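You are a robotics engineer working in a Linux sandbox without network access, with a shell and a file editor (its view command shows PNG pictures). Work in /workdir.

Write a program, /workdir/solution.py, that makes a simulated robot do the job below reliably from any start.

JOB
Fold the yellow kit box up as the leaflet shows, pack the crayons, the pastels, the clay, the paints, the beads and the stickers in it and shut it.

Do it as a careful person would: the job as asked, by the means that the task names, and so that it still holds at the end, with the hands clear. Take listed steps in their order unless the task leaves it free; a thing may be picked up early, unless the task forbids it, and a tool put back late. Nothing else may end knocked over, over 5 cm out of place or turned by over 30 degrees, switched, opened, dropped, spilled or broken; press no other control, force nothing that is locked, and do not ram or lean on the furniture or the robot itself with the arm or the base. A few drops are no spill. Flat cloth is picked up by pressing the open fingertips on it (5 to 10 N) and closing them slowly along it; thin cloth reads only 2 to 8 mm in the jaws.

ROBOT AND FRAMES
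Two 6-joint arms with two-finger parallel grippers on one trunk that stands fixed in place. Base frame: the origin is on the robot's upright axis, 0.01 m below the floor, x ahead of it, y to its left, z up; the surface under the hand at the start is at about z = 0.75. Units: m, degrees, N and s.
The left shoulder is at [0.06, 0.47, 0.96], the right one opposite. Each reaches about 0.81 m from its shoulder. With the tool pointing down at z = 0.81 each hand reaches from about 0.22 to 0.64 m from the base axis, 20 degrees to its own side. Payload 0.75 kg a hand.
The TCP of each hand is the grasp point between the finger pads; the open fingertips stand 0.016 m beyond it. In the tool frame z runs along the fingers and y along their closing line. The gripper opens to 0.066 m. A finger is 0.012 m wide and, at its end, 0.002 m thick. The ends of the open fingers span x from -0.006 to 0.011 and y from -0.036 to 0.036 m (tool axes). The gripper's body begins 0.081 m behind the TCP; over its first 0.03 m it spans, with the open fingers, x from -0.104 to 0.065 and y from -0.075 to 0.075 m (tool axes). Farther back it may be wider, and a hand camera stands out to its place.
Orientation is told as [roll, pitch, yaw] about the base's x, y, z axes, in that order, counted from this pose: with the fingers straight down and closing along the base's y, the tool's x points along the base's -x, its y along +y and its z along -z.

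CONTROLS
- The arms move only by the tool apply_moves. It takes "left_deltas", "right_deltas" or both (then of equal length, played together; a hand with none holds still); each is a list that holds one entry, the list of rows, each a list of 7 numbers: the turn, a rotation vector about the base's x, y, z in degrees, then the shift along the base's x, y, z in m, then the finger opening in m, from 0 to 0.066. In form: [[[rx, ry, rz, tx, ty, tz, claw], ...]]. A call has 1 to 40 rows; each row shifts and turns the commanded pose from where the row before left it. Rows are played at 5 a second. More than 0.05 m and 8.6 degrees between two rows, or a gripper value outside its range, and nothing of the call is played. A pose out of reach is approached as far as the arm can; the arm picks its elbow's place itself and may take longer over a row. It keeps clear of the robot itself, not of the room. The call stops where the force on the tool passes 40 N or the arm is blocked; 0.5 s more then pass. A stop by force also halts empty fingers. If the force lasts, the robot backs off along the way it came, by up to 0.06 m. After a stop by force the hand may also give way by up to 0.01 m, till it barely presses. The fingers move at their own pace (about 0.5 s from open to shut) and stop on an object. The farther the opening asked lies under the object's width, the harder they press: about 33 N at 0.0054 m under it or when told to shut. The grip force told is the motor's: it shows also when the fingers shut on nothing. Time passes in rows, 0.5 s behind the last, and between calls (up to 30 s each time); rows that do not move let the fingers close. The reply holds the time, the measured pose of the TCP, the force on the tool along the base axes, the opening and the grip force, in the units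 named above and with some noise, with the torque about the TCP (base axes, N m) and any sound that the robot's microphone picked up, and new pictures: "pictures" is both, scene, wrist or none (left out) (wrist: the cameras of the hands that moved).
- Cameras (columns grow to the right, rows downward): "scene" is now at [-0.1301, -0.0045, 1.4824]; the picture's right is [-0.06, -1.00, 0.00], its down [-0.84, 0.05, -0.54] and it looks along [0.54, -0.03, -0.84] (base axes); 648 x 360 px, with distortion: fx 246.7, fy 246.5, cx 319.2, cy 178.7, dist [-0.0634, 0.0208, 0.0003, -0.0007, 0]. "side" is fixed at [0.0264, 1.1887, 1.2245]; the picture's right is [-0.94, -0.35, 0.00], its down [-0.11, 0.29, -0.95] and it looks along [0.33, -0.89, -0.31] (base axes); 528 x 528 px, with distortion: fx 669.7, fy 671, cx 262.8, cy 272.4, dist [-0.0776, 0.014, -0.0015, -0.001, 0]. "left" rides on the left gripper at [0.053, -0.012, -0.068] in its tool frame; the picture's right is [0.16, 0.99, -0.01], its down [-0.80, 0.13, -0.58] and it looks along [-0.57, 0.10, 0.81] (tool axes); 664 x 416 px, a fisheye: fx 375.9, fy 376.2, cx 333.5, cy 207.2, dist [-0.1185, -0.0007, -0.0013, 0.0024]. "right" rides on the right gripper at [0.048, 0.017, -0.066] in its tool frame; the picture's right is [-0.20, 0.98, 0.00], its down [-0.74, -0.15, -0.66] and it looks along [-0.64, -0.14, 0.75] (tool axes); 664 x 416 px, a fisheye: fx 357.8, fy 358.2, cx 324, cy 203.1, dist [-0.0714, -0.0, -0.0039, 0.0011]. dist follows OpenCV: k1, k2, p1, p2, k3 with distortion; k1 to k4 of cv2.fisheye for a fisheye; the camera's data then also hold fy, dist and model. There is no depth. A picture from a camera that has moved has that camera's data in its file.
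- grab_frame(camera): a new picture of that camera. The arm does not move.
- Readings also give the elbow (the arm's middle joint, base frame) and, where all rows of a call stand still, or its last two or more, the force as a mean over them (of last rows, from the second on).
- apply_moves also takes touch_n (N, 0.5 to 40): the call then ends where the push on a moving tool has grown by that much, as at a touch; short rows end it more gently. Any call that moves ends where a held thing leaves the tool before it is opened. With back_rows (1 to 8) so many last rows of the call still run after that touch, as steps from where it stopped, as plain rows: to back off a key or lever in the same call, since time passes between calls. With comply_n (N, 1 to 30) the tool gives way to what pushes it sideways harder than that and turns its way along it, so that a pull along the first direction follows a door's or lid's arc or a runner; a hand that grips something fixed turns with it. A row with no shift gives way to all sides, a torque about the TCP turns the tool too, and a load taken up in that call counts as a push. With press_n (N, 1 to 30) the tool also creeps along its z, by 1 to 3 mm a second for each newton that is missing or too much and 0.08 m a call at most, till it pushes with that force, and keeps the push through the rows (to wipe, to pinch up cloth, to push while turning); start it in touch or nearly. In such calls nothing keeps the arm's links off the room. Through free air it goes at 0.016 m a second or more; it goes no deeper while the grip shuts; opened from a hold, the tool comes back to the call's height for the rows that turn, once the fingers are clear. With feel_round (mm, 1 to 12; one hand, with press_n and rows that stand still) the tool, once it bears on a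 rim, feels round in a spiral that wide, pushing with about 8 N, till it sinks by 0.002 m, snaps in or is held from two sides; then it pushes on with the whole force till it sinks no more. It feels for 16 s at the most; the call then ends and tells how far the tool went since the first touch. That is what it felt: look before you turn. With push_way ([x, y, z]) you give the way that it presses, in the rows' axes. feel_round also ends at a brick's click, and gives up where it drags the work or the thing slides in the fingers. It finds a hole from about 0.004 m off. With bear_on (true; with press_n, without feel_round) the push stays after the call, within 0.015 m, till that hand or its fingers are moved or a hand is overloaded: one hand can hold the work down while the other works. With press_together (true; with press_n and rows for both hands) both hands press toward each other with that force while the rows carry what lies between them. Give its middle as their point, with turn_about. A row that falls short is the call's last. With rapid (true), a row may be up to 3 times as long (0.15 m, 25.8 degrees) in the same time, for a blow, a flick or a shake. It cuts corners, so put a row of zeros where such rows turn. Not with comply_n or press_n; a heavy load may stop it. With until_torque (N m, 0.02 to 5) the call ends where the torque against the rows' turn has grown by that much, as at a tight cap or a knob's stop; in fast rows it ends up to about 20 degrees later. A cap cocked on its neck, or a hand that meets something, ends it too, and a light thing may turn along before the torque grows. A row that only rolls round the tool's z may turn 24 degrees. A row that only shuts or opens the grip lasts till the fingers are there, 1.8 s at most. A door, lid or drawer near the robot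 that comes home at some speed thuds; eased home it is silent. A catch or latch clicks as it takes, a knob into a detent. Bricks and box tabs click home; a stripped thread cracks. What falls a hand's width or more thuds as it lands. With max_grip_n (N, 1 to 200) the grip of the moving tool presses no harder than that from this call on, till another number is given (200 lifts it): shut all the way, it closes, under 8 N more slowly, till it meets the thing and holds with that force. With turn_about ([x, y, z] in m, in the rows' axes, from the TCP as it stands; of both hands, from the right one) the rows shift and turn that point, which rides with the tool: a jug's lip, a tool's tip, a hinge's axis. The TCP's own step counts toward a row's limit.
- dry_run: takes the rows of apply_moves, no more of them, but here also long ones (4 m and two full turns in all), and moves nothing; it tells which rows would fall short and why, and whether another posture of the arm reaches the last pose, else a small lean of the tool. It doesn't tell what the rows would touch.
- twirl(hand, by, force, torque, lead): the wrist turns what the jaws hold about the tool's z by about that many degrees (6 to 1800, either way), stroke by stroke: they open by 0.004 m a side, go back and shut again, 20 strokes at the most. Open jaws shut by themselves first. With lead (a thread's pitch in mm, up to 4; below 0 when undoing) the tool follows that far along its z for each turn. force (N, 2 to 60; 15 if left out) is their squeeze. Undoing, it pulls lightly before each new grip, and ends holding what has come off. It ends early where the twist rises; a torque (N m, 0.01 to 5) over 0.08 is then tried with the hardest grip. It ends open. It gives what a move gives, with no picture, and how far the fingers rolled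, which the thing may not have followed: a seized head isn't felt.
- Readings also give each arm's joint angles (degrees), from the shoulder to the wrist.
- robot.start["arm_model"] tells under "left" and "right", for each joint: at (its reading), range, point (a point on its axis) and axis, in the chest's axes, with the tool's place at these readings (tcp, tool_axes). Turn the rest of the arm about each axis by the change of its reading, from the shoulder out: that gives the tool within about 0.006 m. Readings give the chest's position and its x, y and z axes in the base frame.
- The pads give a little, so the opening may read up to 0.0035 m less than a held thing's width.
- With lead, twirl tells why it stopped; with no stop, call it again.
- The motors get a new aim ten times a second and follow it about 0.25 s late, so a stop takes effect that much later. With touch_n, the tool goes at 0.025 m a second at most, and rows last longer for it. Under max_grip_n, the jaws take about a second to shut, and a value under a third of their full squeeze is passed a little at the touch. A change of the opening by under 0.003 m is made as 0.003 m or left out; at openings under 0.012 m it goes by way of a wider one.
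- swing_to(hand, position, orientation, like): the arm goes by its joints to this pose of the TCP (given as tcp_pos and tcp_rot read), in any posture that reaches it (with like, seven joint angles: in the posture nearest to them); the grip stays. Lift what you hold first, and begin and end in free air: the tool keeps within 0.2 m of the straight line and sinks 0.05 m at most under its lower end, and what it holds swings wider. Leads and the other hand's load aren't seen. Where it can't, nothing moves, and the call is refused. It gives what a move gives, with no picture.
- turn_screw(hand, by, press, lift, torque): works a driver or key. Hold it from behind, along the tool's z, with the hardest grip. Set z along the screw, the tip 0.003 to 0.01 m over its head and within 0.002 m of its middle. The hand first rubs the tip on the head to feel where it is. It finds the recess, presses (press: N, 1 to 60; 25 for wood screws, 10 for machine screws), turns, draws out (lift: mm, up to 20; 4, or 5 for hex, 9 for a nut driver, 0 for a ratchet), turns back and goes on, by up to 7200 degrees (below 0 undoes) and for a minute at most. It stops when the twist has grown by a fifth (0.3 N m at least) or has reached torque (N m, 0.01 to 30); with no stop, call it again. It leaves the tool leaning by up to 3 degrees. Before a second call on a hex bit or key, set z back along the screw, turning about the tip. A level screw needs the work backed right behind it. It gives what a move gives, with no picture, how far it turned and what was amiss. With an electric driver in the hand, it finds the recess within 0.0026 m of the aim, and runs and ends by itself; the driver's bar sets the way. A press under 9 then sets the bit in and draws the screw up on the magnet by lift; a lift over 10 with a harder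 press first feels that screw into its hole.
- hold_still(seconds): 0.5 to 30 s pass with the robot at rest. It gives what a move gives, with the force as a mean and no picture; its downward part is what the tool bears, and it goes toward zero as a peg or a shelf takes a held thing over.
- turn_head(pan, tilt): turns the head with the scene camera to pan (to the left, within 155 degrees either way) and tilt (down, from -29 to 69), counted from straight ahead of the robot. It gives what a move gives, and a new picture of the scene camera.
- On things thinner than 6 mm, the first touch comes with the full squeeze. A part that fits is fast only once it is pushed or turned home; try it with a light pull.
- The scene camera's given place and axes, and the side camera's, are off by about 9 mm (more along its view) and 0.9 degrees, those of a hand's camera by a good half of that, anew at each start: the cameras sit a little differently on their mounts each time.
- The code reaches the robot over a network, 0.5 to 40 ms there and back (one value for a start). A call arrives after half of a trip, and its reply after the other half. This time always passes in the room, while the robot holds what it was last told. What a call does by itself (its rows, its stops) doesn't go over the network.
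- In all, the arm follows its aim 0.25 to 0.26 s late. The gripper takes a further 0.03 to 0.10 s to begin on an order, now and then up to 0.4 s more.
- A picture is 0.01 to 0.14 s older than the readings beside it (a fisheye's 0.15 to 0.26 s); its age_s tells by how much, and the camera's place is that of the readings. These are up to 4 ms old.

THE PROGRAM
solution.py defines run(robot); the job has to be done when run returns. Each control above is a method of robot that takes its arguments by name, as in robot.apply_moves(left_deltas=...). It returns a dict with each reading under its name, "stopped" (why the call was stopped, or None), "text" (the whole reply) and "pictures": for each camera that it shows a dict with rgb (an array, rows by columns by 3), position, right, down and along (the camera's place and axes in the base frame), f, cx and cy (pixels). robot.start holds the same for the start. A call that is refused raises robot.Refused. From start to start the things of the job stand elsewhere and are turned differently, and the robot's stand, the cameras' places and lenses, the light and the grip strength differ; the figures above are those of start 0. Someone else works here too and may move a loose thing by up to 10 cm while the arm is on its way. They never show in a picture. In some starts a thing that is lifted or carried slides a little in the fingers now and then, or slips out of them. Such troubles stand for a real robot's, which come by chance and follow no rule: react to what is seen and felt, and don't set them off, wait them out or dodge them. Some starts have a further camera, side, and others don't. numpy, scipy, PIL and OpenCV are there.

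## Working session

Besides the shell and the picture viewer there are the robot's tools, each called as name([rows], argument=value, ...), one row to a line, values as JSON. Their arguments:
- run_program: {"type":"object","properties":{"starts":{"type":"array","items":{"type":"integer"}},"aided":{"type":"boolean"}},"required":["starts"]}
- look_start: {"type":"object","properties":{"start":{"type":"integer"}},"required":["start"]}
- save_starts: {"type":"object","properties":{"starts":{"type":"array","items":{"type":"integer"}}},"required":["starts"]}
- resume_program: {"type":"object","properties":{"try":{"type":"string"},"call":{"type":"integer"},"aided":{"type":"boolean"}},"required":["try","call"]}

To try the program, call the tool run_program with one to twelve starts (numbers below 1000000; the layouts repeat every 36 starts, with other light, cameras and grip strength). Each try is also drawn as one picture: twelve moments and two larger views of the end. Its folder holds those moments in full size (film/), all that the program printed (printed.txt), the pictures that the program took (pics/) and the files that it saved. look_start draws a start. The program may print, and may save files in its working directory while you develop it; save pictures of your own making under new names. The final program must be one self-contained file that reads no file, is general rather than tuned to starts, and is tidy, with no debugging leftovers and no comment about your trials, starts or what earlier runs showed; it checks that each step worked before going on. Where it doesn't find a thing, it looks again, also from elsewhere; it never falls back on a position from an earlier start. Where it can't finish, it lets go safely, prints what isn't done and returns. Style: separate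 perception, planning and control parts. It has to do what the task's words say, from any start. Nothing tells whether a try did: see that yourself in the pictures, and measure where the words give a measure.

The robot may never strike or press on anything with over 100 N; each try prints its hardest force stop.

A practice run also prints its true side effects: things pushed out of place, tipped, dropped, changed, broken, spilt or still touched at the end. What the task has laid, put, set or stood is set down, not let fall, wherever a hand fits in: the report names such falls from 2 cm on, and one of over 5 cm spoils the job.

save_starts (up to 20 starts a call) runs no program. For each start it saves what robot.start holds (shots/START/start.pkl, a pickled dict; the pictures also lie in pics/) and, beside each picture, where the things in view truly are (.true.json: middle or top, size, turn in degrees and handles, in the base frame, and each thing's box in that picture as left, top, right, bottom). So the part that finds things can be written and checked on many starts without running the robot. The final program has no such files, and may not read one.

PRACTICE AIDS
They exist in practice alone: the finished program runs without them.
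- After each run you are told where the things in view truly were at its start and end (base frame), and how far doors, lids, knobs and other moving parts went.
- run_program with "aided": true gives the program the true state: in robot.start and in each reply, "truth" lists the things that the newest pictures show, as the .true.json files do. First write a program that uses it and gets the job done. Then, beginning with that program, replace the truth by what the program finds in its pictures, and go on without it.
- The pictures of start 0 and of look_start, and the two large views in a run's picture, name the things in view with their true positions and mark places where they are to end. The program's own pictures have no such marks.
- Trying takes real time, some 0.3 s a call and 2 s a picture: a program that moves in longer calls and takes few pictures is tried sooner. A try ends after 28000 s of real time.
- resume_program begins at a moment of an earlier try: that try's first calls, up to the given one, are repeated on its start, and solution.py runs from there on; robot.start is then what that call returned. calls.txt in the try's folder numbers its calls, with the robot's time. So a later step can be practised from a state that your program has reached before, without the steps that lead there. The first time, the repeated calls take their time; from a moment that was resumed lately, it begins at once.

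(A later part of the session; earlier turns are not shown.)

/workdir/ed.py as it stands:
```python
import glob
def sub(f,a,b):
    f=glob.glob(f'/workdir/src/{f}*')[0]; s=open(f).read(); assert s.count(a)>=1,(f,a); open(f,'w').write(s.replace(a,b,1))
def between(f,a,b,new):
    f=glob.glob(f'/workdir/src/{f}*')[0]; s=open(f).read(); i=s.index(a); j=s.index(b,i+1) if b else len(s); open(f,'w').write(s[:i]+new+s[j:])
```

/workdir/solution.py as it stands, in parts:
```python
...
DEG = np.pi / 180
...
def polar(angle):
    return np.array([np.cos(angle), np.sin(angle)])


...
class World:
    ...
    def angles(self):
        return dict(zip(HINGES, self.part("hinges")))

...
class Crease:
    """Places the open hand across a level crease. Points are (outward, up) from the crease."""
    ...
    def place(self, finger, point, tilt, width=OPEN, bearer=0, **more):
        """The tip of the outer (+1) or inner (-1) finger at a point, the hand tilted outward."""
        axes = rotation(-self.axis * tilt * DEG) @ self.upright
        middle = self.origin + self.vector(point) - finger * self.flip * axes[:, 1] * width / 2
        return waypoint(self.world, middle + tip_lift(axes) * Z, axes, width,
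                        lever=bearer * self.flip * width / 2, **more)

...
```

```bash
cd /workdir && grep -n "def dragging" -A22 src/55_strokes.py; ls runs/080_start1008 | head; head -c 600 runs/080_start1008/calls.txt; grep -n "max_grip_n.\{1,4\}25" runs/080_start1008/calls.txt | cut -c1-200
```

```text
192:def dragging(world, hand, motion, name, along, lean, flip):
193-    """Takes a standing side wall between the fingers and slides the box by `motion`."""
194-    angle = world.angles[name]
195-    around = Crease(world, name, along, lean, flip).place(0, 0.03 * polar(angle), 90 - angle / DEG, 0.045)
196-    shares = (blend(world.box, motion @ world.box, share) @ inverse(world.box) for share in np.linspace(0, 1, 6))
197-    way = [around._replace(tip=pose(MM * Z) @ share @ around.tip, width=0) for share in shares]
198-    return {"approach": [raised(around, 0.05), around], "grip": way[:1], "drag": way[1:],
199-            "release": [way[-1]._replace(width=0.03)], "leave": [raised(way[-1]._replace(width=0.03), 0.05)]}
200-
201-
202-def front_chain(wall, curl):
203-    """With the front wall at one angle and the two creases above it sharing another: angles, edge, direction."""
204-    top = min(curl, np.pi / 2)
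205-    edge = WALL * polar(wall) + 0.007 * polar(wall + top) + 0.0465 * polar(wall + curl)
206-    return {"front wall": wall, "wall top": top, "inner wall": curl - top}, edge, wall + curl
207-
208-
209-def front_raising(world, hand, along, lean, flip):
210-    """Pries up the front flaps, nips the crease at the front wall's top and pulls that wall up by the inner one.
211-
212-    That crease has to be the first of the two up there to give, or the tabs will not reach their slots.
213-    """
214-    crease = Crease(world, "front wall", along, lean, flip)
calls.txt
film
film.png
pics
printed.txt
solution.py
1 0.1 s grab_frame
2 0.1 s grab_frame
3 3.1 s apply_moves
4 4.2 s turn_head
5 5.4 s apply_moves
6 6.4 s turn_head
7 14.0 s apply_moves
8 14.0 s grab_frame
9 17.1 s apply_moves
10 17.1 s grab_frame
11 22.3 s apply_moves
12 22.3 s grab_frame
13 25.1 s apply_moves
14 25.1 s grab_frame
15 28.9 s apply_moves
16 28.9 s grab_frame
17 33.0 s apply_moves
18 33.0 s grab_frame
19 35.8 s apply_moves
20 35.8 s grab_frame
21 44.4 s apply_moves
22 44.4 s grab_frame
23 47.2 s apply_moves
24 47.2 s grab_frame
25 54.5 s apply_moves
26 54.5 s grab_frame
27 59.5 s apply_moves
28 59.5 s grab_frame
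29 63.8 s apply_
```

```bash
cd /workdir && python3 - <<'E'
from ed import *
sub('55','''    angle = world.angles[name]
    around = Crease(world, name, along, lean, flip).place(0, 0.03 * polar(angle), 90 - angle / DEG, 0.045)
''','''    angle, width = world.angles[name], 0.032 if world.locked else 0.045
    around = Crease(world, name, along, lean, flip).place(0, 0.03 * polar(angle), 90 - angle / DEG, width)
''')
E
python3 build.py; awk 'length>120' solution.py; wc -l solution.py; python3 -m pyflakes solution.py 2>&1 | head; cat mock.py | head -60; time python3 mock.py 4 | tail -5
```

```text
2707 solution.py
python3.13: No module named pyflakes
# python3 mock.py [start] : dry-runs solution.py on an ideal robot (no contacts), prints say.txt tail
import os; os.environ['OMP_NUM_THREADS']='1'
import sys,pickle,json,numpy as np
from dev import shot,truth
G={'MOCK':1}; exec(compile(open('solution.py').read(),'solution.py','exec'),G); globals().update({k:v for k,v in G.items() if not k.startswith('__')})
i=int(sys.argv[1]) if len(sys.argv)>1 else 0
class Mock:
    class Refused(Exception): pass
    def __init__(s,i):
        s.start=shot(i); s.start['truth']=list(truth(i).values()); s.k={h:Kinematics(h) for h in HANDS}; s.t=0; s.pics=0; s.calls=0
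        s.q={h:s.k[h].read_joints(s.start) for h in HANDS}; s.cmd={h:Servo(s.k[h],s.start).command for h in HANDS}; s.w={h:OPEN for h in HANDS}
        M=pickle.loads(G['base64'].b64decode(G['SAVED'])) if 'SAVED' in G else {}
        for h,d in M.get('servo',{}).items(): s.q[h]=d['q']; s.cmd[h]=d['command']; s.w[h]=d['width']
    def reply(s):
        r=dict(s.start,pictures={},stopped=None,text='time',time_s=s.t); s.calls+=1
        for h in HANDS:
            T=s.k[h].forward(s.q[h]); m=s.k[h].mirror
            r[h+'_tcp_pos']=T[:3,3]; r[h+'_tcp_rot']=Rotation.from_matrix(T[:3,:3]@TOOL_DOWN).as_euler('xyz',degrees=True)
            r[h+'_joint angles']=np.insert(s.q[h]*[m,1,1,m,1,m]/DEG,2,0); r[h+'_width']=s.w[h]; r[h+'_mean force']=np.zeros(3)
        return r
    def apply_moves(s,**kw):
        import zlib; s.sum=zlib.crc32(repr(kw).encode(),getattr(s,'sum',0))
        for h in HANDS:
            if h+'_deltas' not in kw: continue
            rows=np.array(kw[h+'_deltas'][0]); assert len(rows)<=40
            for d in rows:
                assert 0<=d[6]<=.066
                s.cmd[h]=pose(s.cmd[h][:3,3]+d[3:6],rotation(d[:3]*DEG)@s.cmd[h][:3,:3]); s.w[h]=d[6]
                qc=s.k[h].solve(s.cmd[h],s.q[h]); q=qc
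                for _ in range(4): q=qc+SAG_PER_LOAD*s.k[h].gravity_load(q)
                s.q[h]=q
        s.t+=len(rows)*.2+.5
        return s.reply()
    def hold_still(s,seconds): s.t+=seconds; return s.reply()
    def turn_head(s,**kw): return dict(s.reply(),pictures={'scene':s.start['pictures']['scene']})
    def grab_frame(s,camera): s.pics+=1; return dict(stopped=None,text='taken',truth=s.start['truth'],pictures={camera:s.start['pictures'][camera]})
G['World'].refine=lambda s,views,*a,**k:[999]*len(views); G['align_to_blank']=lambda v,e:e
G['locate_box']=lambda *a,**k:[999]
G['Arms'].land=lambda s,goals:goals and s.move({h:[g] for h,g in goals.items()},rest=6)
G['find_pack_near']=lambda v,w,n,near=None:near; G['Job'].is_holding=lambda s,p:True
G['find_packs']=lambda v,w,names:{n:Solid(level_pose(*t['centre'][:2],w.table+PACKS[n].size[2]/2,(t.get('turn',t.get('yaw'))+90*(t['size'][1]>t['size'][0]))*DEG),PACKS[n].size) for n,t in truth(i).items() if n in names}
MOVED={}; _f=G['find_packs']; G['find_packs']=lambda v,w,names:{n:MOVED.get(n,p) for n,p in _f(v,w,names).items()}
_r=G['Job'].rake
def rake(s,p):
    _r(s,p); k=p.make.keywords; n=[n for n,t in s.world.things.items() if t is k['pack']][0]; MOVED[n]=k['pack']._replace(pose=pose((*RAKE*polar(k['heading']*DEG),0))@k['pack'].pose)
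G['Job'].rake=rake
_n=G['Arms'].note
def note(s,r): s.clicks+=1; return _n(s,r)
G['Arms'].note=note; G['OVERSHOOT']=1
m=Mock(i); os.makedirs(f'/tmp/mock{i}',exist_ok=True); os.chdir(f'/tmp/mock{i}'); G['run'](m)
t=open('say.txt').read() if 'SAVED' in G else ''; print('ERROR '+t[-400:] if 'Traceback' in t or 'Error' in t or 'Failure' in t else 'ok','time %.0f calls %d pics %d sum %d'%(m.t,m.calls,m.pics,m.sum))Traceback (most recent call last):
  File "/workdir/mock.py", line 50, in <module>
    m=Mock(i); os.makedirs(f'/tmp/mock{i}',exist_ok=True); os.chdir(f'/tmp/mock{i}'); G['run'](m)
                                                                                      ~~~~~~~~^^^
  File "solution.py", line 2702, in run
    part()
    ~~~~^^
  File "solution.py", line 2676, in pack_box
    self.pack(name, self.watcher.search(name), neatly=True)
    ~~~~~~~~~^^^^^^^^^^^^^^^^^^^^^^^^^^^^^^^^^^^^^^^^^^^^^^
  File "solution.py", line 2661, in pack
    pack = self.move_pack(name, pack) if pack else self.uncover(name)
           ~~~~~~~~~~~~~~^^^^^^^^^^^^
  File "solution.py", line 2635, in move_pack
    _, _, take, put = self.plan_packing(name)
                      ~~~~~~~~~~~~~~~~~^^^^^^
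  File "solution.py", line 2620, in plan_packing
    self.attempt(self.rake, rake)
    ~~~~~~~~~~~~^^^^^^^^^^^^^^^^^
  File "solution.py", line 2341, in attempt
    action(*plans)
    ~~~~~~^^^^^^^^
  File "/workdir/mock.py", line 45, in rake
    _r(s,p); k=p.make.keywords; n=[n for n,t in s.world.things.items() if t is k['pack']][0]; MOVED[n]=k['pack']._replace(pose=pose((*RAKE*polar(k['heading']*DEG),0))@k['pack'].pose)
                                                                                                                                                 ~^^^^^^^^^^^
KeyError: 'heading'

real	1m26.825s
user	1m25.928s
sys	0m0.260s
```

```bash
cd /workdir && sed -i "s/pose((\*RAKE\*polar(k\['heading'\]\*DEG),0))/pose(k['way'])/" mock.py && (python3 mock.py 4 | tail -5 & python3 mock.py 12 | tail -5; wait); rm -rf src_bak_085; cp -r src src_bak_085; grep -c "R.say" solution.py
```

```text
ok time 1687 calls 697 pics 117 sum 248644217
ok time 1710 calls 689 pics 116 sum 1893115465
0
```

run_program(starts=[1020,1021,1022,1023,1024,1025,1026,1027,1028,1029,1030,1031], aided=false)

```text
start 1020: the program ran to its end; ended at 1505 s after 648 calls; force stops 0; side effects: none; picture: runs/085_start1020/film.png
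truly, at the start (base frame, m): yellow kit box middle [0.443, 0.044, 0.739], turned 171.0 degrees; crayons middle [0.303, 0.372, 0.747], turned 78.0 degrees; yellow kit box inside top [0.443, 0.042, 0.741], turned 171.0 degrees; pastels middle [0.462, 0.303, 0.747], turned -24.0 degrees; clay middle [0.266, -0.545, 0.748], turned 92.0 degrees; paints middle [0.363, -0.366, 0.747], turned -114.0 degrees; beads middle [0.53, -0.42, 0.749], turned -46.0 degrees; stickers middle [0.644, 0.317, 0.745], turned -132.0 degrees; yellow kit box lid middle [0.405, -0.181, 0.739], turned to 0.0 degrees (shut 90.0, open 0.0); yellow kit box right lid wing middle [0.295, -0.166, 0.739], turned to 0.0 degrees (shut 90.0, open 0.0); yellow kit box back wall middle [0.424, -0.071, 0.739], turned to -0.0 degrees (shut 90.0, open 0.0); yellow kit box lid flap middle [0.388, -0.287, 0.739], turned to 0.0 degrees (shut 90.0, open 0.0); yellow kit box right back ear middle [0.304, -0.051, 0.739], turned to 0.0 degrees (shut 90.0, open 0.0); yellow kit box left lid wing middle [0.515, -0.203, 0.739], turned to 0.0 degrees (shut 90.0, open 0.0); yellow kit box right side middle [0.323, 0.064, 0.739], turned to 0.0 degrees (shut 90.0, open 0.0); yellow kit box right front ear middle [0.342, 0.18, 0.739], turned to -0.0 degrees (shut 90.0, open 0.0)
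truly, at the end (base frame, m): yellow kit box middle [0.352, 0.003, 0.739], turned -175.0 degrees; crayons middle [0.401, 0.037, 0.75], turned -84.0 degrees; yellow kit box inside top [0.352, 0.002, 0.741], turned -175.0 degrees; pastels middle [0.302, -0.039, 0.75], turned -83.0 degrees; clay middle [0.345, 0.033, 0.751], turned 95.0 degrees; paints middle [0.296, 0.034, 0.75], turned -84.0 degrees; beads middle [0.411, -0.045, 0.752], turned 93.0 degrees; stickers middle [0.358, -0.046, 0.748], turned 94.0 degrees; yellow kit box wall top middle [0.344, 0.091, 0.79], turned to 81.1 degrees (shut 90.0, open 0.0); yellow kit box left front ear middle [0.411, 0.097, 0.765], turned to 89.6 degrees (shut 90.0, open 0.0); yellow kit box left back ear middle [0.428, -0.079, 0.765], turned to 89.6 degrees (shut 90.0, open 0.0); yellow kit box back wall middle [0.36, -0.089, 0.765], turned to 87.6 degrees (shut 90.0, open 0.0); yellow kit box front wall middle [0.343, 0.095, 0.765], turned to 89.5 degrees (shut 90.0, open 0.0); yellow kit box inner wall middle [0.344, 0.088, 0.766], turned to 98.0 degrees (shut 90.0, open 0.0); yellow kit box lid flap middle [0.344, 0.083, 0.764], turned to 85.8 degrees (shut 90.0, open 0.0)
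truly, parts that move: yellow kit box lid turns from 90 (shut) to 0 (open) degrees: 0 at the start, -1.8 to 94 on the way, 94 at the end; yellow kit box right lid wing turns from 90 (shut) to 0 (open) degrees: 0 at the start, 0 to 171.9 on the way, 101 at the end; yellow kit box back wall turns from 90 (shut) to 0 (open) degrees: -0 at the start, -0.3 to 90.5 on the way, 87.6 at the end; yellow kit box lid flap turns from 90 (shut) to 0 (open) degrees: 0 at the start, 0 to 103.4 on the way, 85.8 at the end; yellow kit box right back ear turns from 90 (shut) to 0 (open) degrees: 0 at the start, -11.2 to 154.8 on the way, 89.6 at the end; yellow kit box left lid wing turns from 90 (shut) to 0 (open) degrees: 0 at the start, 0 to 171.7 on the way, 100.2 at the end; yellow kit box right side turns from 90 (shut) to 0 (open) degrees: 0 at the start, 0 to 140 on the way, 89.5 at the end; yellow kit box right front ear turns from 90 (shut) to 0 (open) degrees: -0 at the start, -12.9 to 139.2 on the way, 89.6 at the end

start 1021: the program ran to its end; ended at 1490 s after 641 calls; force stops 0; side effects: none; picture: runs/085_start1021/film.png
truly, at the start (base frame, m): yellow kit box middle [0.427, 0.007, 0.742], turned 177.0 degrees; crayons middle [0.321, -0.401, 0.75], turned 152.0 degrees; yellow kit box inside top [0.427, 0.005, 0.744], turned 177.0 degrees; pastels middle [0.452, -0.434, 0.75], turned 82.0 degrees; clay middle [0.381, 0.391, 0.751], turned -132.0 degrees; paints middle [0.679, -0.338, 0.75], turned 122.0 degrees; beads middle [0.411, 0.242, 0.751], turned -165.0 degrees; stickers middle [0.262, 0.245, 0.749], turned -24.0 degrees; yellow kit box right lid wing middle [0.304, -0.219, 0.742], turned to 0.0 degrees (shut 90.0,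 open 0.0); yellow kit box lid middle [0.416, -0.221, 0.742], turned to 0.0 degrees (shut 90.0, open 0.0); yellow kit box lid flap middle [0.411, -0.328, 0.742], turned to 0.0 degrees (shut 90.0, open 0.0); yellow kit box right back ear middle [0.3, -0.104, 0.742], turned to 0.0 degrees (shut 90.0, open 0.0); yellow kit box right side middle [0.305, 0.012, 0.742], turned to 0.0 degrees (shut 90.0, open 0.0); yellow kit box back wall middle [0.421, -0.11, 0.742], turned to -0.0 degrees (shut 90.0, open 0.0); yellow kit box right front ear middle [0.311, 0.13, 0.742], turned to -0.0 degrees (shut 90.0, open 0.0); yellow kit box left lid wing middle [0.527, -0.23, 0.742], turned to 0.0 degrees (shut 90.0, open 0.0)
truly, at the end (base frame, m): yellow kit box middle [0.374, -0.038, 0.742], turned -173.0 degrees; crayons middle [0.417, -0.009, 0.753], turned 97.0 degrees; yellow kit box inside top [0.374, -0.04, 0.744], turned -173.0 degrees; pastels middle [0.328, -0.085, 0.753], turned 97.0 degrees; clay middle [0.362, -0.007, 0.754], turned 98.0 degrees; paints middle [0.313, -0.01, 0.753], turned -82.0 degrees; beads middle [0.433, -0.078, 0.754], turned -82.0 degrees; stickers middle [0.382, -0.088, 0.752], turned 95.0 degrees; yellow kit box left back ear middle [0.452, -0.118, 0.768], turned to 89.6 degrees (shut 90.0, open 0.0); yellow kit box back wall middle [0.385, -0.13, 0.767], turned to 87.6 degrees (shut 90.0, open 0.0); yellow kit box right back ear middle [0.316, -0.134, 0.768], turned to 89.6 degrees (shut 90.0, open 0.0); yellow kit box wall top middle [0.364, 0.05, 0.793], turned to 81.7 degrees (shut 90.0, open 0.0); yellow kit box lid middle [0.375, -0.045, 0.79], turned to 93.6 degrees (shut 90.0, open 0.0); yellow kit box left front ear middle [0.431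, 0.058, 0.768], turned to 89.6 degrees (shut 90.0, open 0.0)
truly, parts that move: yellow kit box right lid wing turns from 90 (shut) to 0 (open) degrees: 0 at the start, 0 to 171.2 on the way, 100 at the end; yellow kit box lid turns from 90 (shut) to 0 (open) degrees: 0 at the start, -1.8 to 93.6 on the way, 93.6 at the end; yellow kit box lid flap turns from 90 (shut) to 0 (open) degrees: 0 at the start, 0 to 106.9 on the way, 86.2 at the end; yellow kit box right back ear turns from 90 (shut) to 0 (open) degrees: 0 at the start, -30.8 to 153.6 on the way, 89.6 at the end; yellow kit box right side turns from 90 (shut) to 0 (open) degrees: 0 at the start, 0 to 147.5 on the way, 89.4 at the end; yellow kit box back wall turns from 90 (shut) to 0 (open) degrees: -0 at the start, -0.5 to 90.4 on the way, 87.6 at the end; yellow kit box right front ear turns from 90 (shut) to 0 (open) degrees: -0 at the start, -30.9 to 137.9 on the way, 89.6 at the end; yellow kit box left lid wing turns from 90 (shut) to 0 (open) degrees: 0 at the start, 0 to 169.8 on the way, 99.9 at the end

start 1022: the program ran to its end; ended at 1700 s after 730 calls; force stops 0; side effects: none; picture: runs/085_start1022/film.png
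truly, at the start (base frame, m): yellow kit box middle [0.443, 0.137, 0.734], turned 178.0 degrees; crayons middle [0.318, 0.474, 0.741], turned -138.0 degrees; yellow kit box inside top [0.443, 0.135, 0.736], turned 178.0 degrees; pastels middle [0.654, -0.35, 0.742], turned 104.0 degrees; clay middle [0.455, 0.42, 0.743], turned -113.0 degrees; paints middle [0.438, -0.362, 0.742], turned -131.0 degrees; beads middle [0.631, -0.115, 0.743], turned -78.0 degrees; stickers middle [0.552, 0.46, 0.741], turned -88.0 degrees; yellow kit box inner wall middle [0.448, 0.31, 0.734], turned to 0.0 degrees (shut 90.0, open 0.0); yellow kit box wall top middle [0.447, 0.282, 0.734], turned to -0.0 degrees (shut 90.0, open 0.0); yellow kit box front wall middle [0.446, 0.253, 0.734], turned to -0.0 degrees (shut 90.0, open 0.0); yellow kit box right front ear middle [0.325, 0.257, 0.734], turned to -0.0 degrees (shut 90.0, open 0.0); yellow kit box left front ear middle [0.568, 0.251, 0.734], turned to -0.0 degrees (shut 90.0, open 0.0); yellow kit box right side middle [0.322, 0.14, 0.734], turned to 0.0 degrees (shut 90.0, open 0.0); yellow kit box left side middle [0.565, 0.133, 0.734], turned to 0.0 degrees (shut 90.0, open 0.0); yellow kit box back wall middle [0.44, 0.02, 0.734], turned to -0.0 degrees (shut 90.0, open 0.0)
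truly, at the end (base frame, m): yellow kit box middle [0.363, 0.014, 0.734], turned -175.0 degrees; crayons middle [0.411, 0.048, 0.744], turned -84.0 degrees; yellow kit box inside top [0.363, 0.013, 0.736], turned -175.0 degrees; pastels middle [0.316, -0.033, 0.745], turned 94.0 degrees; clay middle [0.36, 0.048, 0.746], turned -78.0 degrees; paints middle [0.305, 0.046, 0.745], turned -86.0 degrees; beads middle [0.422, -0.033, 0.746], turned 95.0 degrees; stickers middle [0.369, -0.038, 0.744], turned 94.0 degrees; yellow kit box wall top middle [0.355, 0.103, 0.785], turned to 80.7 degrees (shut 90.0, open 0.0); yellow kit box left front ear middle [0.423, 0.108, 0.759], turned to 89.6 degrees (shut 90.0, open 0.0); yellow kit box front wall middle [0.355, 0.106, 0.759], turned to 89.5 degrees (shut 90.0, open 0.0); yellow kit box inner wall middle [0.356, 0.099, 0.761], turned to 98.4 degrees (shut 90.0, open 0.0); yellow kit box lid flap middle [0.356, 0.094, 0.76], turned to 86.1 degrees (shut 90.0, open 0.0); yellow kit box left back ear middle [0.438, -0.068, 0.759], turned to 89.7 degrees (shut 90.0, open 0.0); yellow kit box back wall middle [0.37, -0.078, 0.759], turned to 87.6 degrees (shut 90.0, open 0.0); kit box leaflet middle [0.766, 0.164, 0.865], turned -71.0 degrees
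truly, parts that move: yellow kit box inner wall turns from 90 (shut) to 0 (open) degrees: 0 at the start, 0 to 109.2 on the way, 98.4 at the end; yellow kit box wall top turns from 90 (shut) to 0 (open) degrees: -0 at the start, -0 to 96.3 on the way, 80.7 at the end; yellow kit box front wall turns from 90 (shut) to 0 (open) degrees: -0 at the start, -0 to 91.9 on the way, 89.5 at the end; yellow kit box right front ear turns from 90 (shut) to 0 (open) degrees: -0 at the start, -8.7 to 139.7 on the way, 89.6 at the end; yellow kit box left front ear turns from 90 (shut) to 0 (open) degrees: -0 at the start, -27.3 to 137.9 on the way, 89.6 at the end; yellow kit box right side turns from 90 (shut) to 0 (open) degrees: 0 at the start, 0 to 144.7 on the way, 89.4 at the end; yellow kit box left side turns from 90 (shut) to 0 (open) degrees: 0 at the start, 0 to 146.1 on the way, 88.9 at the end; yellow kit box back wall turns from 90 (shut) to 0 (open) degrees: -0 at the start, -0.2 to 90.5 on the way, 87.6 at the end

start 1023: the program ran to its end; ended at 1546 s after 685 calls; force stops 0; side effects: none; picture: runs/085_start1023/film.png
truly, at the start (base frame, m): yellow kit box middle [0.416, 0.029, 0.733], turned -159.0 degrees; crayons middle [0.513, 0.359, 0.741], turned 172.0 degrees; yellow kit box inside top [0.417, 0.027, 0.735], turned -159.0 degrees; pastels middle [0.36, 0.401, 0.741], turned -5.0 degrees; clay middle [0.285, -0.318, 0.742], turned 159.0 degrees; paints middle [0.537, -0.487, 0.741], turned -16.0 degrees; beads middle [0.44, -0.361, 0.742], turned -149.0 degrees; stickers middle [0.327, 0.271, 0.739], turned 11.0 degrees; yellow kit box wall top middle [0.365, 0.165, 0.733], turned to -0.0 degrees (shut 90.0,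 open 0.0); yellow kit box inner wall middle [0.355, 0.191, 0.733], turned to 0.0 degrees (shut 90.0, open 0.0); yellow kit box front wall middle [0.375, 0.138, 0.733], turned to -0.0 degrees (shut 90.0, open 0.0); yellow kit box right back ear middle [0.343, -0.123, 0.733], turned to 0.0 degrees (shut 90.0, open 0.0); yellow kit box right front ear middle [0.261, 0.096, 0.733], turned to -0.0 degrees (shut 90.0, open 0.0); yellow kit box right side middle [0.302, -0.014, 0.733], turned to 0.0 degrees (shut 90.0, open 0.0); yellow kit box back wall middle [0.457, -0.08, 0.733], turned to -0.0 degrees (shut 90.0, open 0.0); yellow kit box right lid wing middle [0.393, -0.227, 0.733], turned to 0.0 degrees (shut 90.0, open 0.0)
truly, at the end (base frame, m): yellow kit box middle [0.356, 0.023, 0.733], turned 173.0 degrees; crayons middle [0.409, 0.047, 0.744], turned -95.0 degrees; yellow kit box inside top [0.355, 0.021, 0.735], turned 173.0 degrees; pastels middle [0.3, -0.01, 0.744], turned 84.0 degrees; clay middle [0.356, 0.053, 0.745], turned 85.0 degrees; paints middle [0.306, 0.065, 0.744], turned 84.0 degrees; beads middle [0.403, -0.037, 0.745], turned -97.0 degrees; stickers middle [0.35, -0.028, 0.742], turned 82.0 degrees; yellow kit box wall top middle [0.366, 0.111, 0.784], turned to 82.7 degrees (shut 90.0, open 0.0); yellow kit box left front ear middle [0.433, 0.102, 0.758], turned to 89.6 degrees (shut 90.0, open 0.0); yellow kit box front wall middle [0.367, 0.114, 0.758], turned to 89.5 degrees (shut 90.0, open 0.0); yellow kit box inner wall middle [0.366, 0.107, 0.759], turned to 96.4 degrees (shut 90.0, open 0.0); yellow kit box lid flap middle [0.365, 0.102, 0.759], turned to 86.1 degrees (shut 90.0, open 0.0); yellow kit box left back ear middle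 [0.413, -0.073, 0.758], turned to 89.6 degrees (shut 90.0, open 0.0); yellow kit box right front ear middle [0.299, 0.119, 0.758], turned to 89.6 degrees (shut 90.0, open 0.0)
truly, parts that move: yellow kit box wall top turns from 90 (shut) to 0 (open) degrees: -0 at the start, -0 to 98.6 on the way, 82.7 at the end; yellow kit box inner wall turns from 90 (shut) to 0 (open) degrees: 0 at the start, 0 to 99.8 on the way, 96.4 at the end; yellow kit box front wall turns from 90 (shut) to 0 (open) degrees: -0 at the start, -0 to 90.6 on the way, 89.5 at the end; yellow kit box right back ear turns from 90 (shut) to 0 (open) degrees: 0 at the start, -52.2 to 157.1 on the way, 89.6 at the end; yellow kit box right front ear turns from 90 (shut) to 0 (open) degrees: -0 at the start, -52.3 to 140.8 on the way, 89.6 at the end; yellow kit box right side turns from 90 (shut) to 0 (open) degrees: 0 at the start, 0 to 152.9 on the way, 89.5 at the end; yellow kit box back wall turns from 90 (shut) to 0 (open) degrees: -0 at the start, -0.8 to 89.5 on the way, 87.6 at the end; yellow kit box right lid wing turns from 90 (shut) to 0 (open) degrees: 0 at the start, 0 to 172 on the way, 101.2 at the end

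start 1024: the program ran to its end; ended at 1400 s after 614 calls; force stops 0; side effects: none; picture: runs/085_start1024/film.png
truly, at the start (base frame, m): yellow kit box middle [0.485, 0.047, 0.747], turned 156.0 degrees; crayons middle [0.467, -0.38, 0.755], turned 139.0 degrees; yellow kit box inside top [0.485, 0.045, 0.748], turned 156.0 degrees; pastels middle [0.382, 0.36, 0.754], turned -19.0 degrees; clay middle [0.502, 0.404, 0.755], turned -52.0 degrees; paints middle [0.617, 0.426, 0.755], turned -146.0 degrees; beads middle [0.362, -0.337, 0.756], turned 76.0 degrees; stickers middle [0.575, -0.216, 0.753], turned 61.0 degrees; yellow kit box right lid wing middle [0.289, -0.119, 0.747], turned to 0.0 degrees (shut 90.0, open 0.0); yellow kit box lid middle [0.392, -0.162, 0.747], turned to 0.0 degrees (shut 90.0, open 0.0); yellow kit box right back ear middle [0.327, -0.01, 0.747], turned to 0.0 degrees (shut 90.0, open 0.0); yellow kit box back wall middle [0.438, -0.06, 0.747], turned to -0.0 degrees (shut 90.0, open 0.0); yellow kit box lid flap middle [0.349, -0.26, 0.747], turned to 0.0 degrees (shut 90.0, open 0.0); yellow kit box right side middle [0.374, 0.096, 0.747], turned to 0.0 degrees (shut 90.0, open 0.0); yellow kit box right front ear middle [0.422, 0.203, 0.747], turned to -0.0 degrees (shut 90.0, open 0.0); yellow kit box left lid wing middle [0.493, -0.21, 0.747], turned to 0.0 degrees (shut 90.0, open 0.0)
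truly, at the end (base frame, m): yellow kit box middle [0.382, 0.001, 0.747], turned -174.0 degrees; crayons middle [0.427, 0.031, 0.758], turned 95.0 degrees; yellow kit box inside top [0.382, 0.0, 0.748], turned -174.0 degrees; pastels middle [0.335, -0.044, 0.757], turned 95.0 degrees; clay middle [0.373, 0.03, 0.758], turned -83.0 degrees; paints middle [0.323, 0.031, 0.758], turned -84.0 degrees; beads middle [0.44, -0.047, 0.759], turned 97.0 degrees; stickers middle [0.387, -0.046, 0.756], turned -85.0 degrees; yellow kit box wall top middle [0.373, 0.089, 0.797], turned to 81.0 degrees (shut 90.0, open 0.0); yellow kit box left front ear middle [0.441, 0.096, 0.772], turned to 89.6 degrees (shut 90.0, open 0.0); yellow kit box back wall middle [0.391, -0.091, 0.772], turned to 87.6 degrees (shut 90.0, open 0.0); yellow kit box left back ear middle [0.459, -0.08, 0.772], turned to 89.6 degrees (shut 90.0, open 0.0); yellow kit box front wall middle [0.373, 0.093, 0.772], turned to 89.5 degrees (shut 90.0, open 0.0); yellow kit box inner wall middle [0.374, 0.086, 0.773], turned to 98.1 degrees (shut 90.0, open 0.0); yellow kit box lid flap middle [0.374, 0.081, 0.774], turned to 86.7 degrees (shut 90.0, open 0.0); yellow kit box right back ear middle [0.322, -0.093, 0.772], turned to 89.7 degrees (shut 90.0, open 0.0)
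truly, parts that move: yellow kit box right lid wing turns from 90 (shut) to 0 (open) degrees: 0 at the start, 0 to 169.8 on the way, 99.1 at the end; yellow kit box lid turns from 90 (shut) to 0 (open) degrees: 0 at the start, -1.8 to 93 on the way, 93 at the end; yellow kit box right back ear turns from 90 (shut) to 0 (open) degrees: 0 at the start, -50.6 to 156.2 on the way, 89.7 at the end; yellow kit box back wall turns from 90 (shut) to 0 (open) degrees: -0 at the start, -0.1 to 90.5 on the way, 87.6 at the end; yellow kit box lid flap turns from 90 (shut) to 0 (open) degrees: 0 at the start, 0 to 103.3 on the way, 86.7 at the end; yellow kit box right side turns from 90 (shut) to 0 (open) degrees: 0 at the start, 0 to 152.4 on the way, 89.3 at the end; yellow kit box right front ear turns from 90 (shut) to 0 (open) degrees: -0 at the start, -50.6 to 136.2 on the way, 89.6 at the end; yellow kit box left lid wing turns from 90 (shut) to 0 (open) degrees: 0 at the start, 0 to 172 on the way, 101.2 at the end

start 1025: the program ran to its end; ended at 1640 s after 716 calls; force stops 2, the hardest at 40 N; side effects: none; picture: runs/085_start1025/film.png
truly, at the start (base frame, m): yellow kit box middle [0.42, -0.011, 0.749], turned 173.0 degrees; crayons middle [0.641, 0.343, 0.756], turned -76.0 degrees; yellow kit box inside top [0.42, -0.013, 0.751], turned 173.0 degrees; pastels middle [0.335, 0.259, 0.757], turned -56.0 degrees; clay middle [0.24, -0.514, 0.758], turned -161.0 degrees; paints middle [0.421, -0.51, 0.756], turned -147.0 degrees; beads middle [0.506, 0.327, 0.758], turned 151.0 degrees; stickers middle [0.532, -0.412, 0.756], turned 124.0 degrees; yellow kit box lid middle [0.39, -0.237, 0.749], turned to 0.0 degrees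 (shut 90.0, open 0.0); yellow kit box right front ear middle [0.315, 0.121, 0.749], turned to -0.0 degrees (shut 90.0, open 0.0); yellow kit box right lid wing middle [0.279, -0.226, 0.749], turned to 0.0 degrees (shut 90.0, open 0.0); yellow kit box right side middle [0.299, 0.005, 0.749], turned to 0.0 degrees (shut 90.0, open 0.0); yellow kit box lid flap middle [0.376, -0.344, 0.749], turned to 0.0 degrees (shut 90.0, open 0.0); yellow kit box back wall middle [0.405, -0.127, 0.749], turned to -0.0 degrees (shut 90.0, open 0.0); yellow kit box right back ear middle [0.284, -0.111, 0.749], turned to 0.0 degrees (shut 90.0, open 0.0); yellow kit box left lid wing middle [0.5, -0.255, 0.749], turned to 0.0 degrees (shut 90.0, open 0.0)
truly, at the end (base frame, m): yellow kit box middle [0.372, -0.02, 0.749], turned -158.0 degrees; crayons middle [0.406, 0.024, 0.759], turned -69.0 degrees; yellow kit box inside top [0.373, -0.022, 0.751], turned -158.0 degrees; pastels middle [0.337, -0.076, 0.76], turned -69.0 degrees; clay middle [0.355, 0.0, 0.761], turned 111.0 degrees; paints middle [0.307, -0.007, 0.759], turned 112.0 degrees; beads middle [0.442, -0.052, 0.761], turned 112.0 degrees; stickers middle [0.392, -0.073, 0.759], turned -69.0 degrees; yellow kit box back wall middle [0.406, -0.106, 0.774], turned to 87.7 degrees (shut 90.0, open 0.0); yellow kit box right back ear middle [0.34, -0.127, 0.774], turned to 89.7 degrees (shut 90.0, open 0.0); yellow kit box left front ear middle [0.402, 0.087, 0.774], turned to 89.6 degrees (shut 90.0, open 0.0); yellow kit box left back ear middle [0.468, -0.077, 0.774], turned to 89.8 degrees (shut 90.0, open 0.0); yellow kit box wall top middle [0.339, 0.062, 0.8], turned to 82.1 degrees (shut 90.0, open 0.0); kit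 box leaflet middle [0.755, -0.139, 0.88], turned -99.0 degrees; yellow kit box front wall middle [0.338, 0.065, 0.774], turned to 89.5 degrees (shut 90.0, open 0.0); yellow kit box inner wall middle [0.341, 0.059, 0.775], turned to 97.0 degrees (shut 90.0, open 0.0)
truly, parts that move: yellow kit box lid turns from 90 (shut) to 0 (open) degrees: 0 at the start, -1.8 to 93.1 on the way, 93.1 at the end; yellow kit box right front ear turns from 90 (shut) to 0 (open) degrees: -0 at the start, -27.9 to 139.9 on the way, 89.6 at the end; yellow kit box right lid wing turns from 90 (shut) to 0 (open) degrees: 0 at the start, 0 to 165.8 on the way, 95.6 at the end; yellow kit box right side turns from 90 (shut) to 0 (open) degrees: 0 at the start, 0 to 146.5 on the way, 89.3 at the end; yellow kit box lid flap turns from 90 (shut) to 0 (open) degrees: 0 at the start, 0 to 104.2 on the way, 86.7 at the end; yellow kit box back wall turns from 90 (shut) to 0 (open) degrees: -0 at the start, -0.6 to 90.5 on the way, 87.7 at the end; yellow kit box right back ear turns from 90 (shut) to 0 (open) degrees: 0 at the start, -27.9 to 161.7 on the way, 89.7 at the end; yellow kit box left lid wing turns from 90 (shut) to 0 (open) degrees: 0 at the start, 0 to 167.8 on the way, 98 at the end

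start 1026: the program ran to its end; ended at 1654 s after 724 calls; force stops 0; side effects: none; picture: runs/085_start1026/film.png
truly, at the start (base frame, m): yellow kit box middle [0.419, 0.081, 0.736], turned 166.0 degrees; crayons middle [0.577, 0.37, 0.743], turned -37.0 degrees; yellow kit box inside top [0.419, 0.079, 0.738], turned 166.0 degrees; pastels middle [0.627, 0.184, 0.745], turned 106.0 degrees; clay middle [0.39, -0.374, 0.745], turned 140.0 degrees; paints middle [0.497, 0.437, 0.743], turned 160.0 degrees; beads middle [0.315, -0.337, 0.745], turned 70.0 degrees; stickers middle [0.655, -0.412, 0.743], turned 151.0 degrees; yellow kit box right front ear middle [0.329, 0.224, 0.736], turned to -0.0 degrees (shut 90.0, open 0.0); yellow kit box front wall middle [0.447, 0.194, 0.736], turned to -0.0 degrees (shut 90.0, open 0.0); yellow kit box lid flap middle [0.34, -0.245, 0.736], turned to 0.0 degrees (shut 90.0, open 0.0); yellow kit box lid middle [0.365, -0.141, 0.736], turned to 0.0 degrees (shut 90.0, open 0.0); yellow kit box wall top middle [0.453, 0.222, 0.736], turned to -0.0 degrees (shut 90.0, open 0.0); yellow kit box right side middle [0.301, 0.11, 0.736], turned to 0.0 degrees (shut 90.0, open 0.0); yellow kit box inner wall middle [0.46, 0.249, 0.736], turned to -0.0 degrees (shut 90.0, open 0.0); yellow kit box left lid wing middle [0.473, -0.17, 0.736], turned to 0.0 degrees (shut 90.0, open 0.0)
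truly, at the end (base frame, m): yellow kit box middle [0.38, 0.044, 0.736], turned 174.0 degrees; crayons middle [0.429, 0.07, 0.746], turned -94.0 degrees; yellow kit box inside top [0.38, 0.043, 0.738], turned 174.0 degrees; pastels middle [0.324, 0.01, 0.748], turned 84.0 degrees; clay middle [0.374, 0.073, 0.748], turned 84.0 degrees; paints middle [0.329, 0.082, 0.756], turned 84.0 degrees; beads middle [0.428, -0.018, 0.748], turned -97.0 degrees; stickers middle [0.376, -0.005, 0.746], turned 84.0 degrees; yellow kit box wall top middle [0.389, 0.133, 0.787], turned to 81.6 degrees (shut 90.0, open 0.0); yellow kit box left front ear middle [0.456, 0.126, 0.762], turned to 89.6 degrees (shut 90.0, open 0.0); yellow kit box front wall middle [0.389, 0.136, 0.761], turned to 89.5 degrees (shut 90.0, open 0.0); yellow kit box inner wall middle [0.388, 0.129, 0.763], turned to 97.5 degrees (shut 90.0, open 0.0); yellow kit box lid flap middle [0.388, 0.124, 0.763], turned to 86.7 degrees (shut 90.0, open 0.0); yellow kit box right front ear middle [0.321, 0.139, 0.762], turned to 89.6 degrees (shut 90.0, open 0.0); yellow kit box lid middle [0.379, 0.038, 0.785], turned to 93.1 degrees (shut 90.0, open 0.0)
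truly, parts that move: yellow kit box right front ear turns from 90 (shut) to 0 (open) degrees: -0 at the start, -46.7 to 138.3 on the way, 89.6 at the end; yellow kit box front wall turns from 90 (shut) to 0 (open) degrees: -0 at the start, -0 to 91.3 on the way, 89.5 at the end; yellow kit box lid flap turns from 90 (shut) to 0 (open) degrees: 0 at the start, 0 to 109.9 on the way, 86.7 at the end; yellow kit box lid turns from 90 (shut) to 0 (open) degrees: 0 at the start, -0.1 to 93.1 on the way, 93.1 at the end; yellow kit box wall top turns from 90 (shut) to 0 (open) degrees: -0 at the start, -0 to 98.1 on the way, 81.6 at the end; yellow kit box right side turns from 90 (shut) to 0 (open) degrees: 0 at the start, 0 to 152.3 on the way, 89.4 at the end; yellow kit box inner wall turns from 90 (shut) to 0 (open) degrees: -0 at the start, -0 to 109 on the way, 97.5 at the end; yellow kit box left lid wing turns from 90 (shut) to 0 (open) degrees: 0 at the start, 0 to 172 on the way, 101.5 at the end

start 1027: the program ran to its end; ended at 1461 s after 654 calls; force stops 0; side effects: none; picture: runs/085_start1027/film.png
truly, at the start (base frame, m): yellow kit box middle [0.41, 0.016, 0.734], turned 145.0 degrees; crayons middle [0.361, 0.414, 0.741], turned -37.0 degrees; yellow kit box inside top [0.409, 0.014, 0.735], turned 145.0 degrees; pastels middle [0.519, -0.51, 0.741], turned 64.0 degrees; clay middle [0.373, -0.466, 0.742], turned 57.0 degrees; paints middle [0.461, 0.434, 0.742], turned -2.0 degrees; beads middle [0.569, -0.354, 0.744], turned 15.0 degrees; stickers middle [0.367, 0.301, 0.74], turned -74.0 degrees; yellow kit box right front ear middle [0.378, 0.182, 0.734], turned to -0.0 degrees (shut 90.0, open 0.0); yellow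 kit box left lid wing middle [0.368, -0.238, 0.734], turned to 0.0 degrees (shut 90.0, open 0.0); yellow kit box right side middle [0.311, 0.086, 0.734], turned to 0.0 degrees (shut 90.0, open 0.0); yellow kit box front wall middle [0.477, 0.111, 0.734], turned to -0.0 degrees (shut 90.0, open 0.0); yellow kit box wall top middle [0.493, 0.135, 0.734], turned to -0.0 degrees (shut 90.0, open 0.0); yellow kit box left back ear middle [0.443, -0.149, 0.734], turned to 0.0 degrees (shut 90.0, open 0.0); yellow kit box inner wall middle [0.51, 0.157, 0.734], turned to -0.0 degrees (shut 90.0, open 0.0); yellow kit box lid middle [0.279, -0.171, 0.734], turned to -0.0 degrees (shut 90.0, open 0.0)
truly, at the end (base frame, m): yellow kit box middle [0.365, -0.024, 0.734], turned -165.0 degrees; crayons middle [0.404, 0.017, 0.744], turned 106.0 degrees; yellow kit box inside top [0.366, -0.026, 0.735], turned -165.0 degrees; pastels middle [0.327, -0.079, 0.744], turned 106.0 degrees; clay middle [0.348, 0.002, 0.745], turned -74.0 degrees; paints middle [0.3, 0.001, 0.745], turned -74.0 degrees; beads middle [0.435, -0.062, 0.747], turned 104.0 degrees; stickers middle [0.382, -0.072, 0.743], turned 106.0 degrees; yellow kit box back wall middle [0.39, -0.113, 0.759], turned to 87.8 degrees (shut 90.0, open 0.0); yellow kit box left back ear middle [0.455, -0.091, 0.759], turned to 89.8 degrees (shut 90.0, open 0.0); yellow kit box right back ear middle [0.322, -0.127, 0.759], turned to 89.8 degrees (shut 90.0, open 0.0); yellow kit box left front ear middle [0.407, 0.079, 0.759], turned to 89.6 degrees (shut 90.0, open 0.0); yellow kit box wall top middle [0.342, 0.061, 0.784], turned to 80.9 degrees (shut 90.0, open 0.0)
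truly, parts that move: yellow kit box right front ear turns from 90 (shut) to 0 (open) degrees: -0 at the start, -54.8 to 138.4 on the way, 89.6 at the end; yellow kit box left lid wing turns from 90 (shut) to 0 (open) degrees: 0 at the start, 0 to 172 on the way, 101 at the end; yellow kit box right side turns from 90 (shut) to 0 (open) degrees: 0 at the start, 0 to 153.6 on the way, 89.6 at the end; yellow kit box front wall turns from 90 (shut) to 0 (open) degrees: -0 at the start, -0 to 91.3 on the way, 89.5 at the end; yellow kit box wall top turns from 90 (shut) to 0 (open) degrees: -0 at the start, -0 to 98.1 on the way, 80.9 at the end; yellow kit box left back ear turns from 90 (shut) to 0 (open) degrees: 0 at the start, -29.4 to 149 on the way, 89.8 at the end; yellow kit box inner wall turns from 90 (shut) to 0 (open) degrees: -0 at the start, -0 to 109.4 on the way, 98.2 at the end; yellow kit box lid turns from 90 (shut) to 0 (open) degrees: -0 at the start, -1.7 to 94.4 on the way, 94.4 at the end

start 1028: the program ran to its end; ended at 1726 s after 745 calls; force stops 0; side effects: none; picture: runs/085_start1028/film.png
truly, at the start (base frame, m): yellow kit box middle [0.361, -0.043, 0.739], turned 153.0 degrees; crayons middle [0.273, 0.444, 0.746], turned 61.0 degrees; yellow kit box inside top [0.36, -0.044, 0.74], turned 153.0 degrees; pastels middle [0.626, -0.38, 0.747], turned -55.0 degrees; clay middle [0.513, 0.419, 0.749], turned 107.0 degrees; paints middle [0.651, -0.174, 0.746], turned -61.0 degrees; beads middle [0.41, -0.449, 0.748], turned -64.0 degrees; stickers middle [0.273, 0.293, 0.745], turned 165.0 degrees; yellow kit box back wall middle [0.307, -0.146, 0.739], turned to -0.0 degrees (shut 90.0, open 0.0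); yellow kit box inner wall middle [0.44, 0.111, 0.739], turned to -0.0 degrees (shut 90.0, open 0.0); yellow kit box right front ear middle [0.306, 0.118, 0.739], turned to -0.0 degrees (shut 90.0, open 0.0); yellow kit box wall top middle [0.427, 0.086, 0.739], turned to -0.0 degrees (shut 90.0, open 0.0); yellow kit box front wall middle [0.414, 0.061, 0.739], turned to -0.0 degrees (shut 90.0, open 0.0); yellow kit box left back ear middle [0.415, -0.202, 0.739], turned to 0.0 degrees (shut 90.0, open 0.0); yellow kit box right back ear middle [0.199, -0.09, 0.739], turned to 0.0 degrees (shut 90.0, open 0.0); yellow kit box left side middle [0.469, -0.098, 0.739], turned to 0.0 degrees (shut 90.0, open 0.0)
truly, at the end (base frame, m): yellow kit box middle [0.336, -0.002, 0.739], turned -159.0 degrees; crayons middle [0.371, 0.042, 0.749], turned 112.0 degrees; yellow kit box inside top [0.337, -0.003, 0.74], turned -159.0 degrees; pastels middle [0.303, -0.058, 0.75], turned -69.0 degrees; clay middle [0.318, 0.027, 0.752], turned 112.0 degrees; paints middle [0.628, -0.218, 0.753], turned -29.0 degrees; beads middle [0.41, -0.449, 0.748], turned -64.0 degrees; stickers middle [0.273, 0.293, 0.745], turned 165.0 degrees; yellow kit box lid flap middle [0.455, -0.304, 0.757], turned to 59.7 degrees (shut 90.0, open 0.0); yellow kit box right lid wing middle [0.339, -0.249, 0.758], turned to 101.8 degrees (shut 90.0, open 0.0); yellow kit box left lid wing middle [0.503, -0.185, 0.758], turned to 101.7 degrees (shut 90.0, open 0.0); yellow kit box lid middle [0.419, -0.214, 0.739], turned to 0.0 degrees (shut 90.0, open 0.0); kit box leaflet middle [0.676, 0.122, 0.87], turned -75.0 degrees; yellow kit box left front ear middle [0.367, 0.105, 0.764], turned to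 89.7 degrees (shut 90.0, open 0.0); yellow kit box back wall middle [0.379, -0.11, 0.739], turned to 0.0 degrees (shut 90.0, open 0.0); yellow kit box wall top middle [0.304, 0.081, 0.789], turned to 80.6 degrees (shut 90.0, open 0.0)
truly, parts that move: yellow kit box back wall turns from 90 (shut) to 0 (open) degrees: -0 at the start, -0.5 to 0.5 on the way, 0 at the end; yellow kit box inner wall turns from 90 (shut) to 0 (open) degrees: -0 at the start, -0 to 110 on the way, 98.4 at the end; yellow kit box right front ear turns from 90 (shut) to 0 (open) degrees: -0 at the start, -47.8 to 138.1 on the way, 89.8 at the end; yellow kit box wall top turns from 90 (shut) to 0 (open) degrees: -0 at the start, -0 to 97.2 on the way, 80.6 at the end; yellow kit box front wall turns from 90 (shut) to 0 (open) degrees: -0 at the start, -0 to 91.5 on the way, 89.5 at the end; yellow kit box left back ear turns from 90 (shut) to 0 (open) degrees: 0 at the start, -34.3 to 149.5 on the way, 87.5 at the end; yellow kit box right back ear turns from 90 (shut) to 0 (open) degrees: 0 at the start, -47.7 to 156.3 on the way, 91 at the end; yellow kit box left side turns from 90 (shut) to 0 (open) degrees: 0 at the start, 0 to 148.4 on the way, 88.7 at the end
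Not done: packing it, shutting it (the paints cannot be brought into the box).

start 1029: the program ran to its end; ended at 1481 s after 648 calls; force stops 0; side effects: none; picture: runs/085_start1029/film.png
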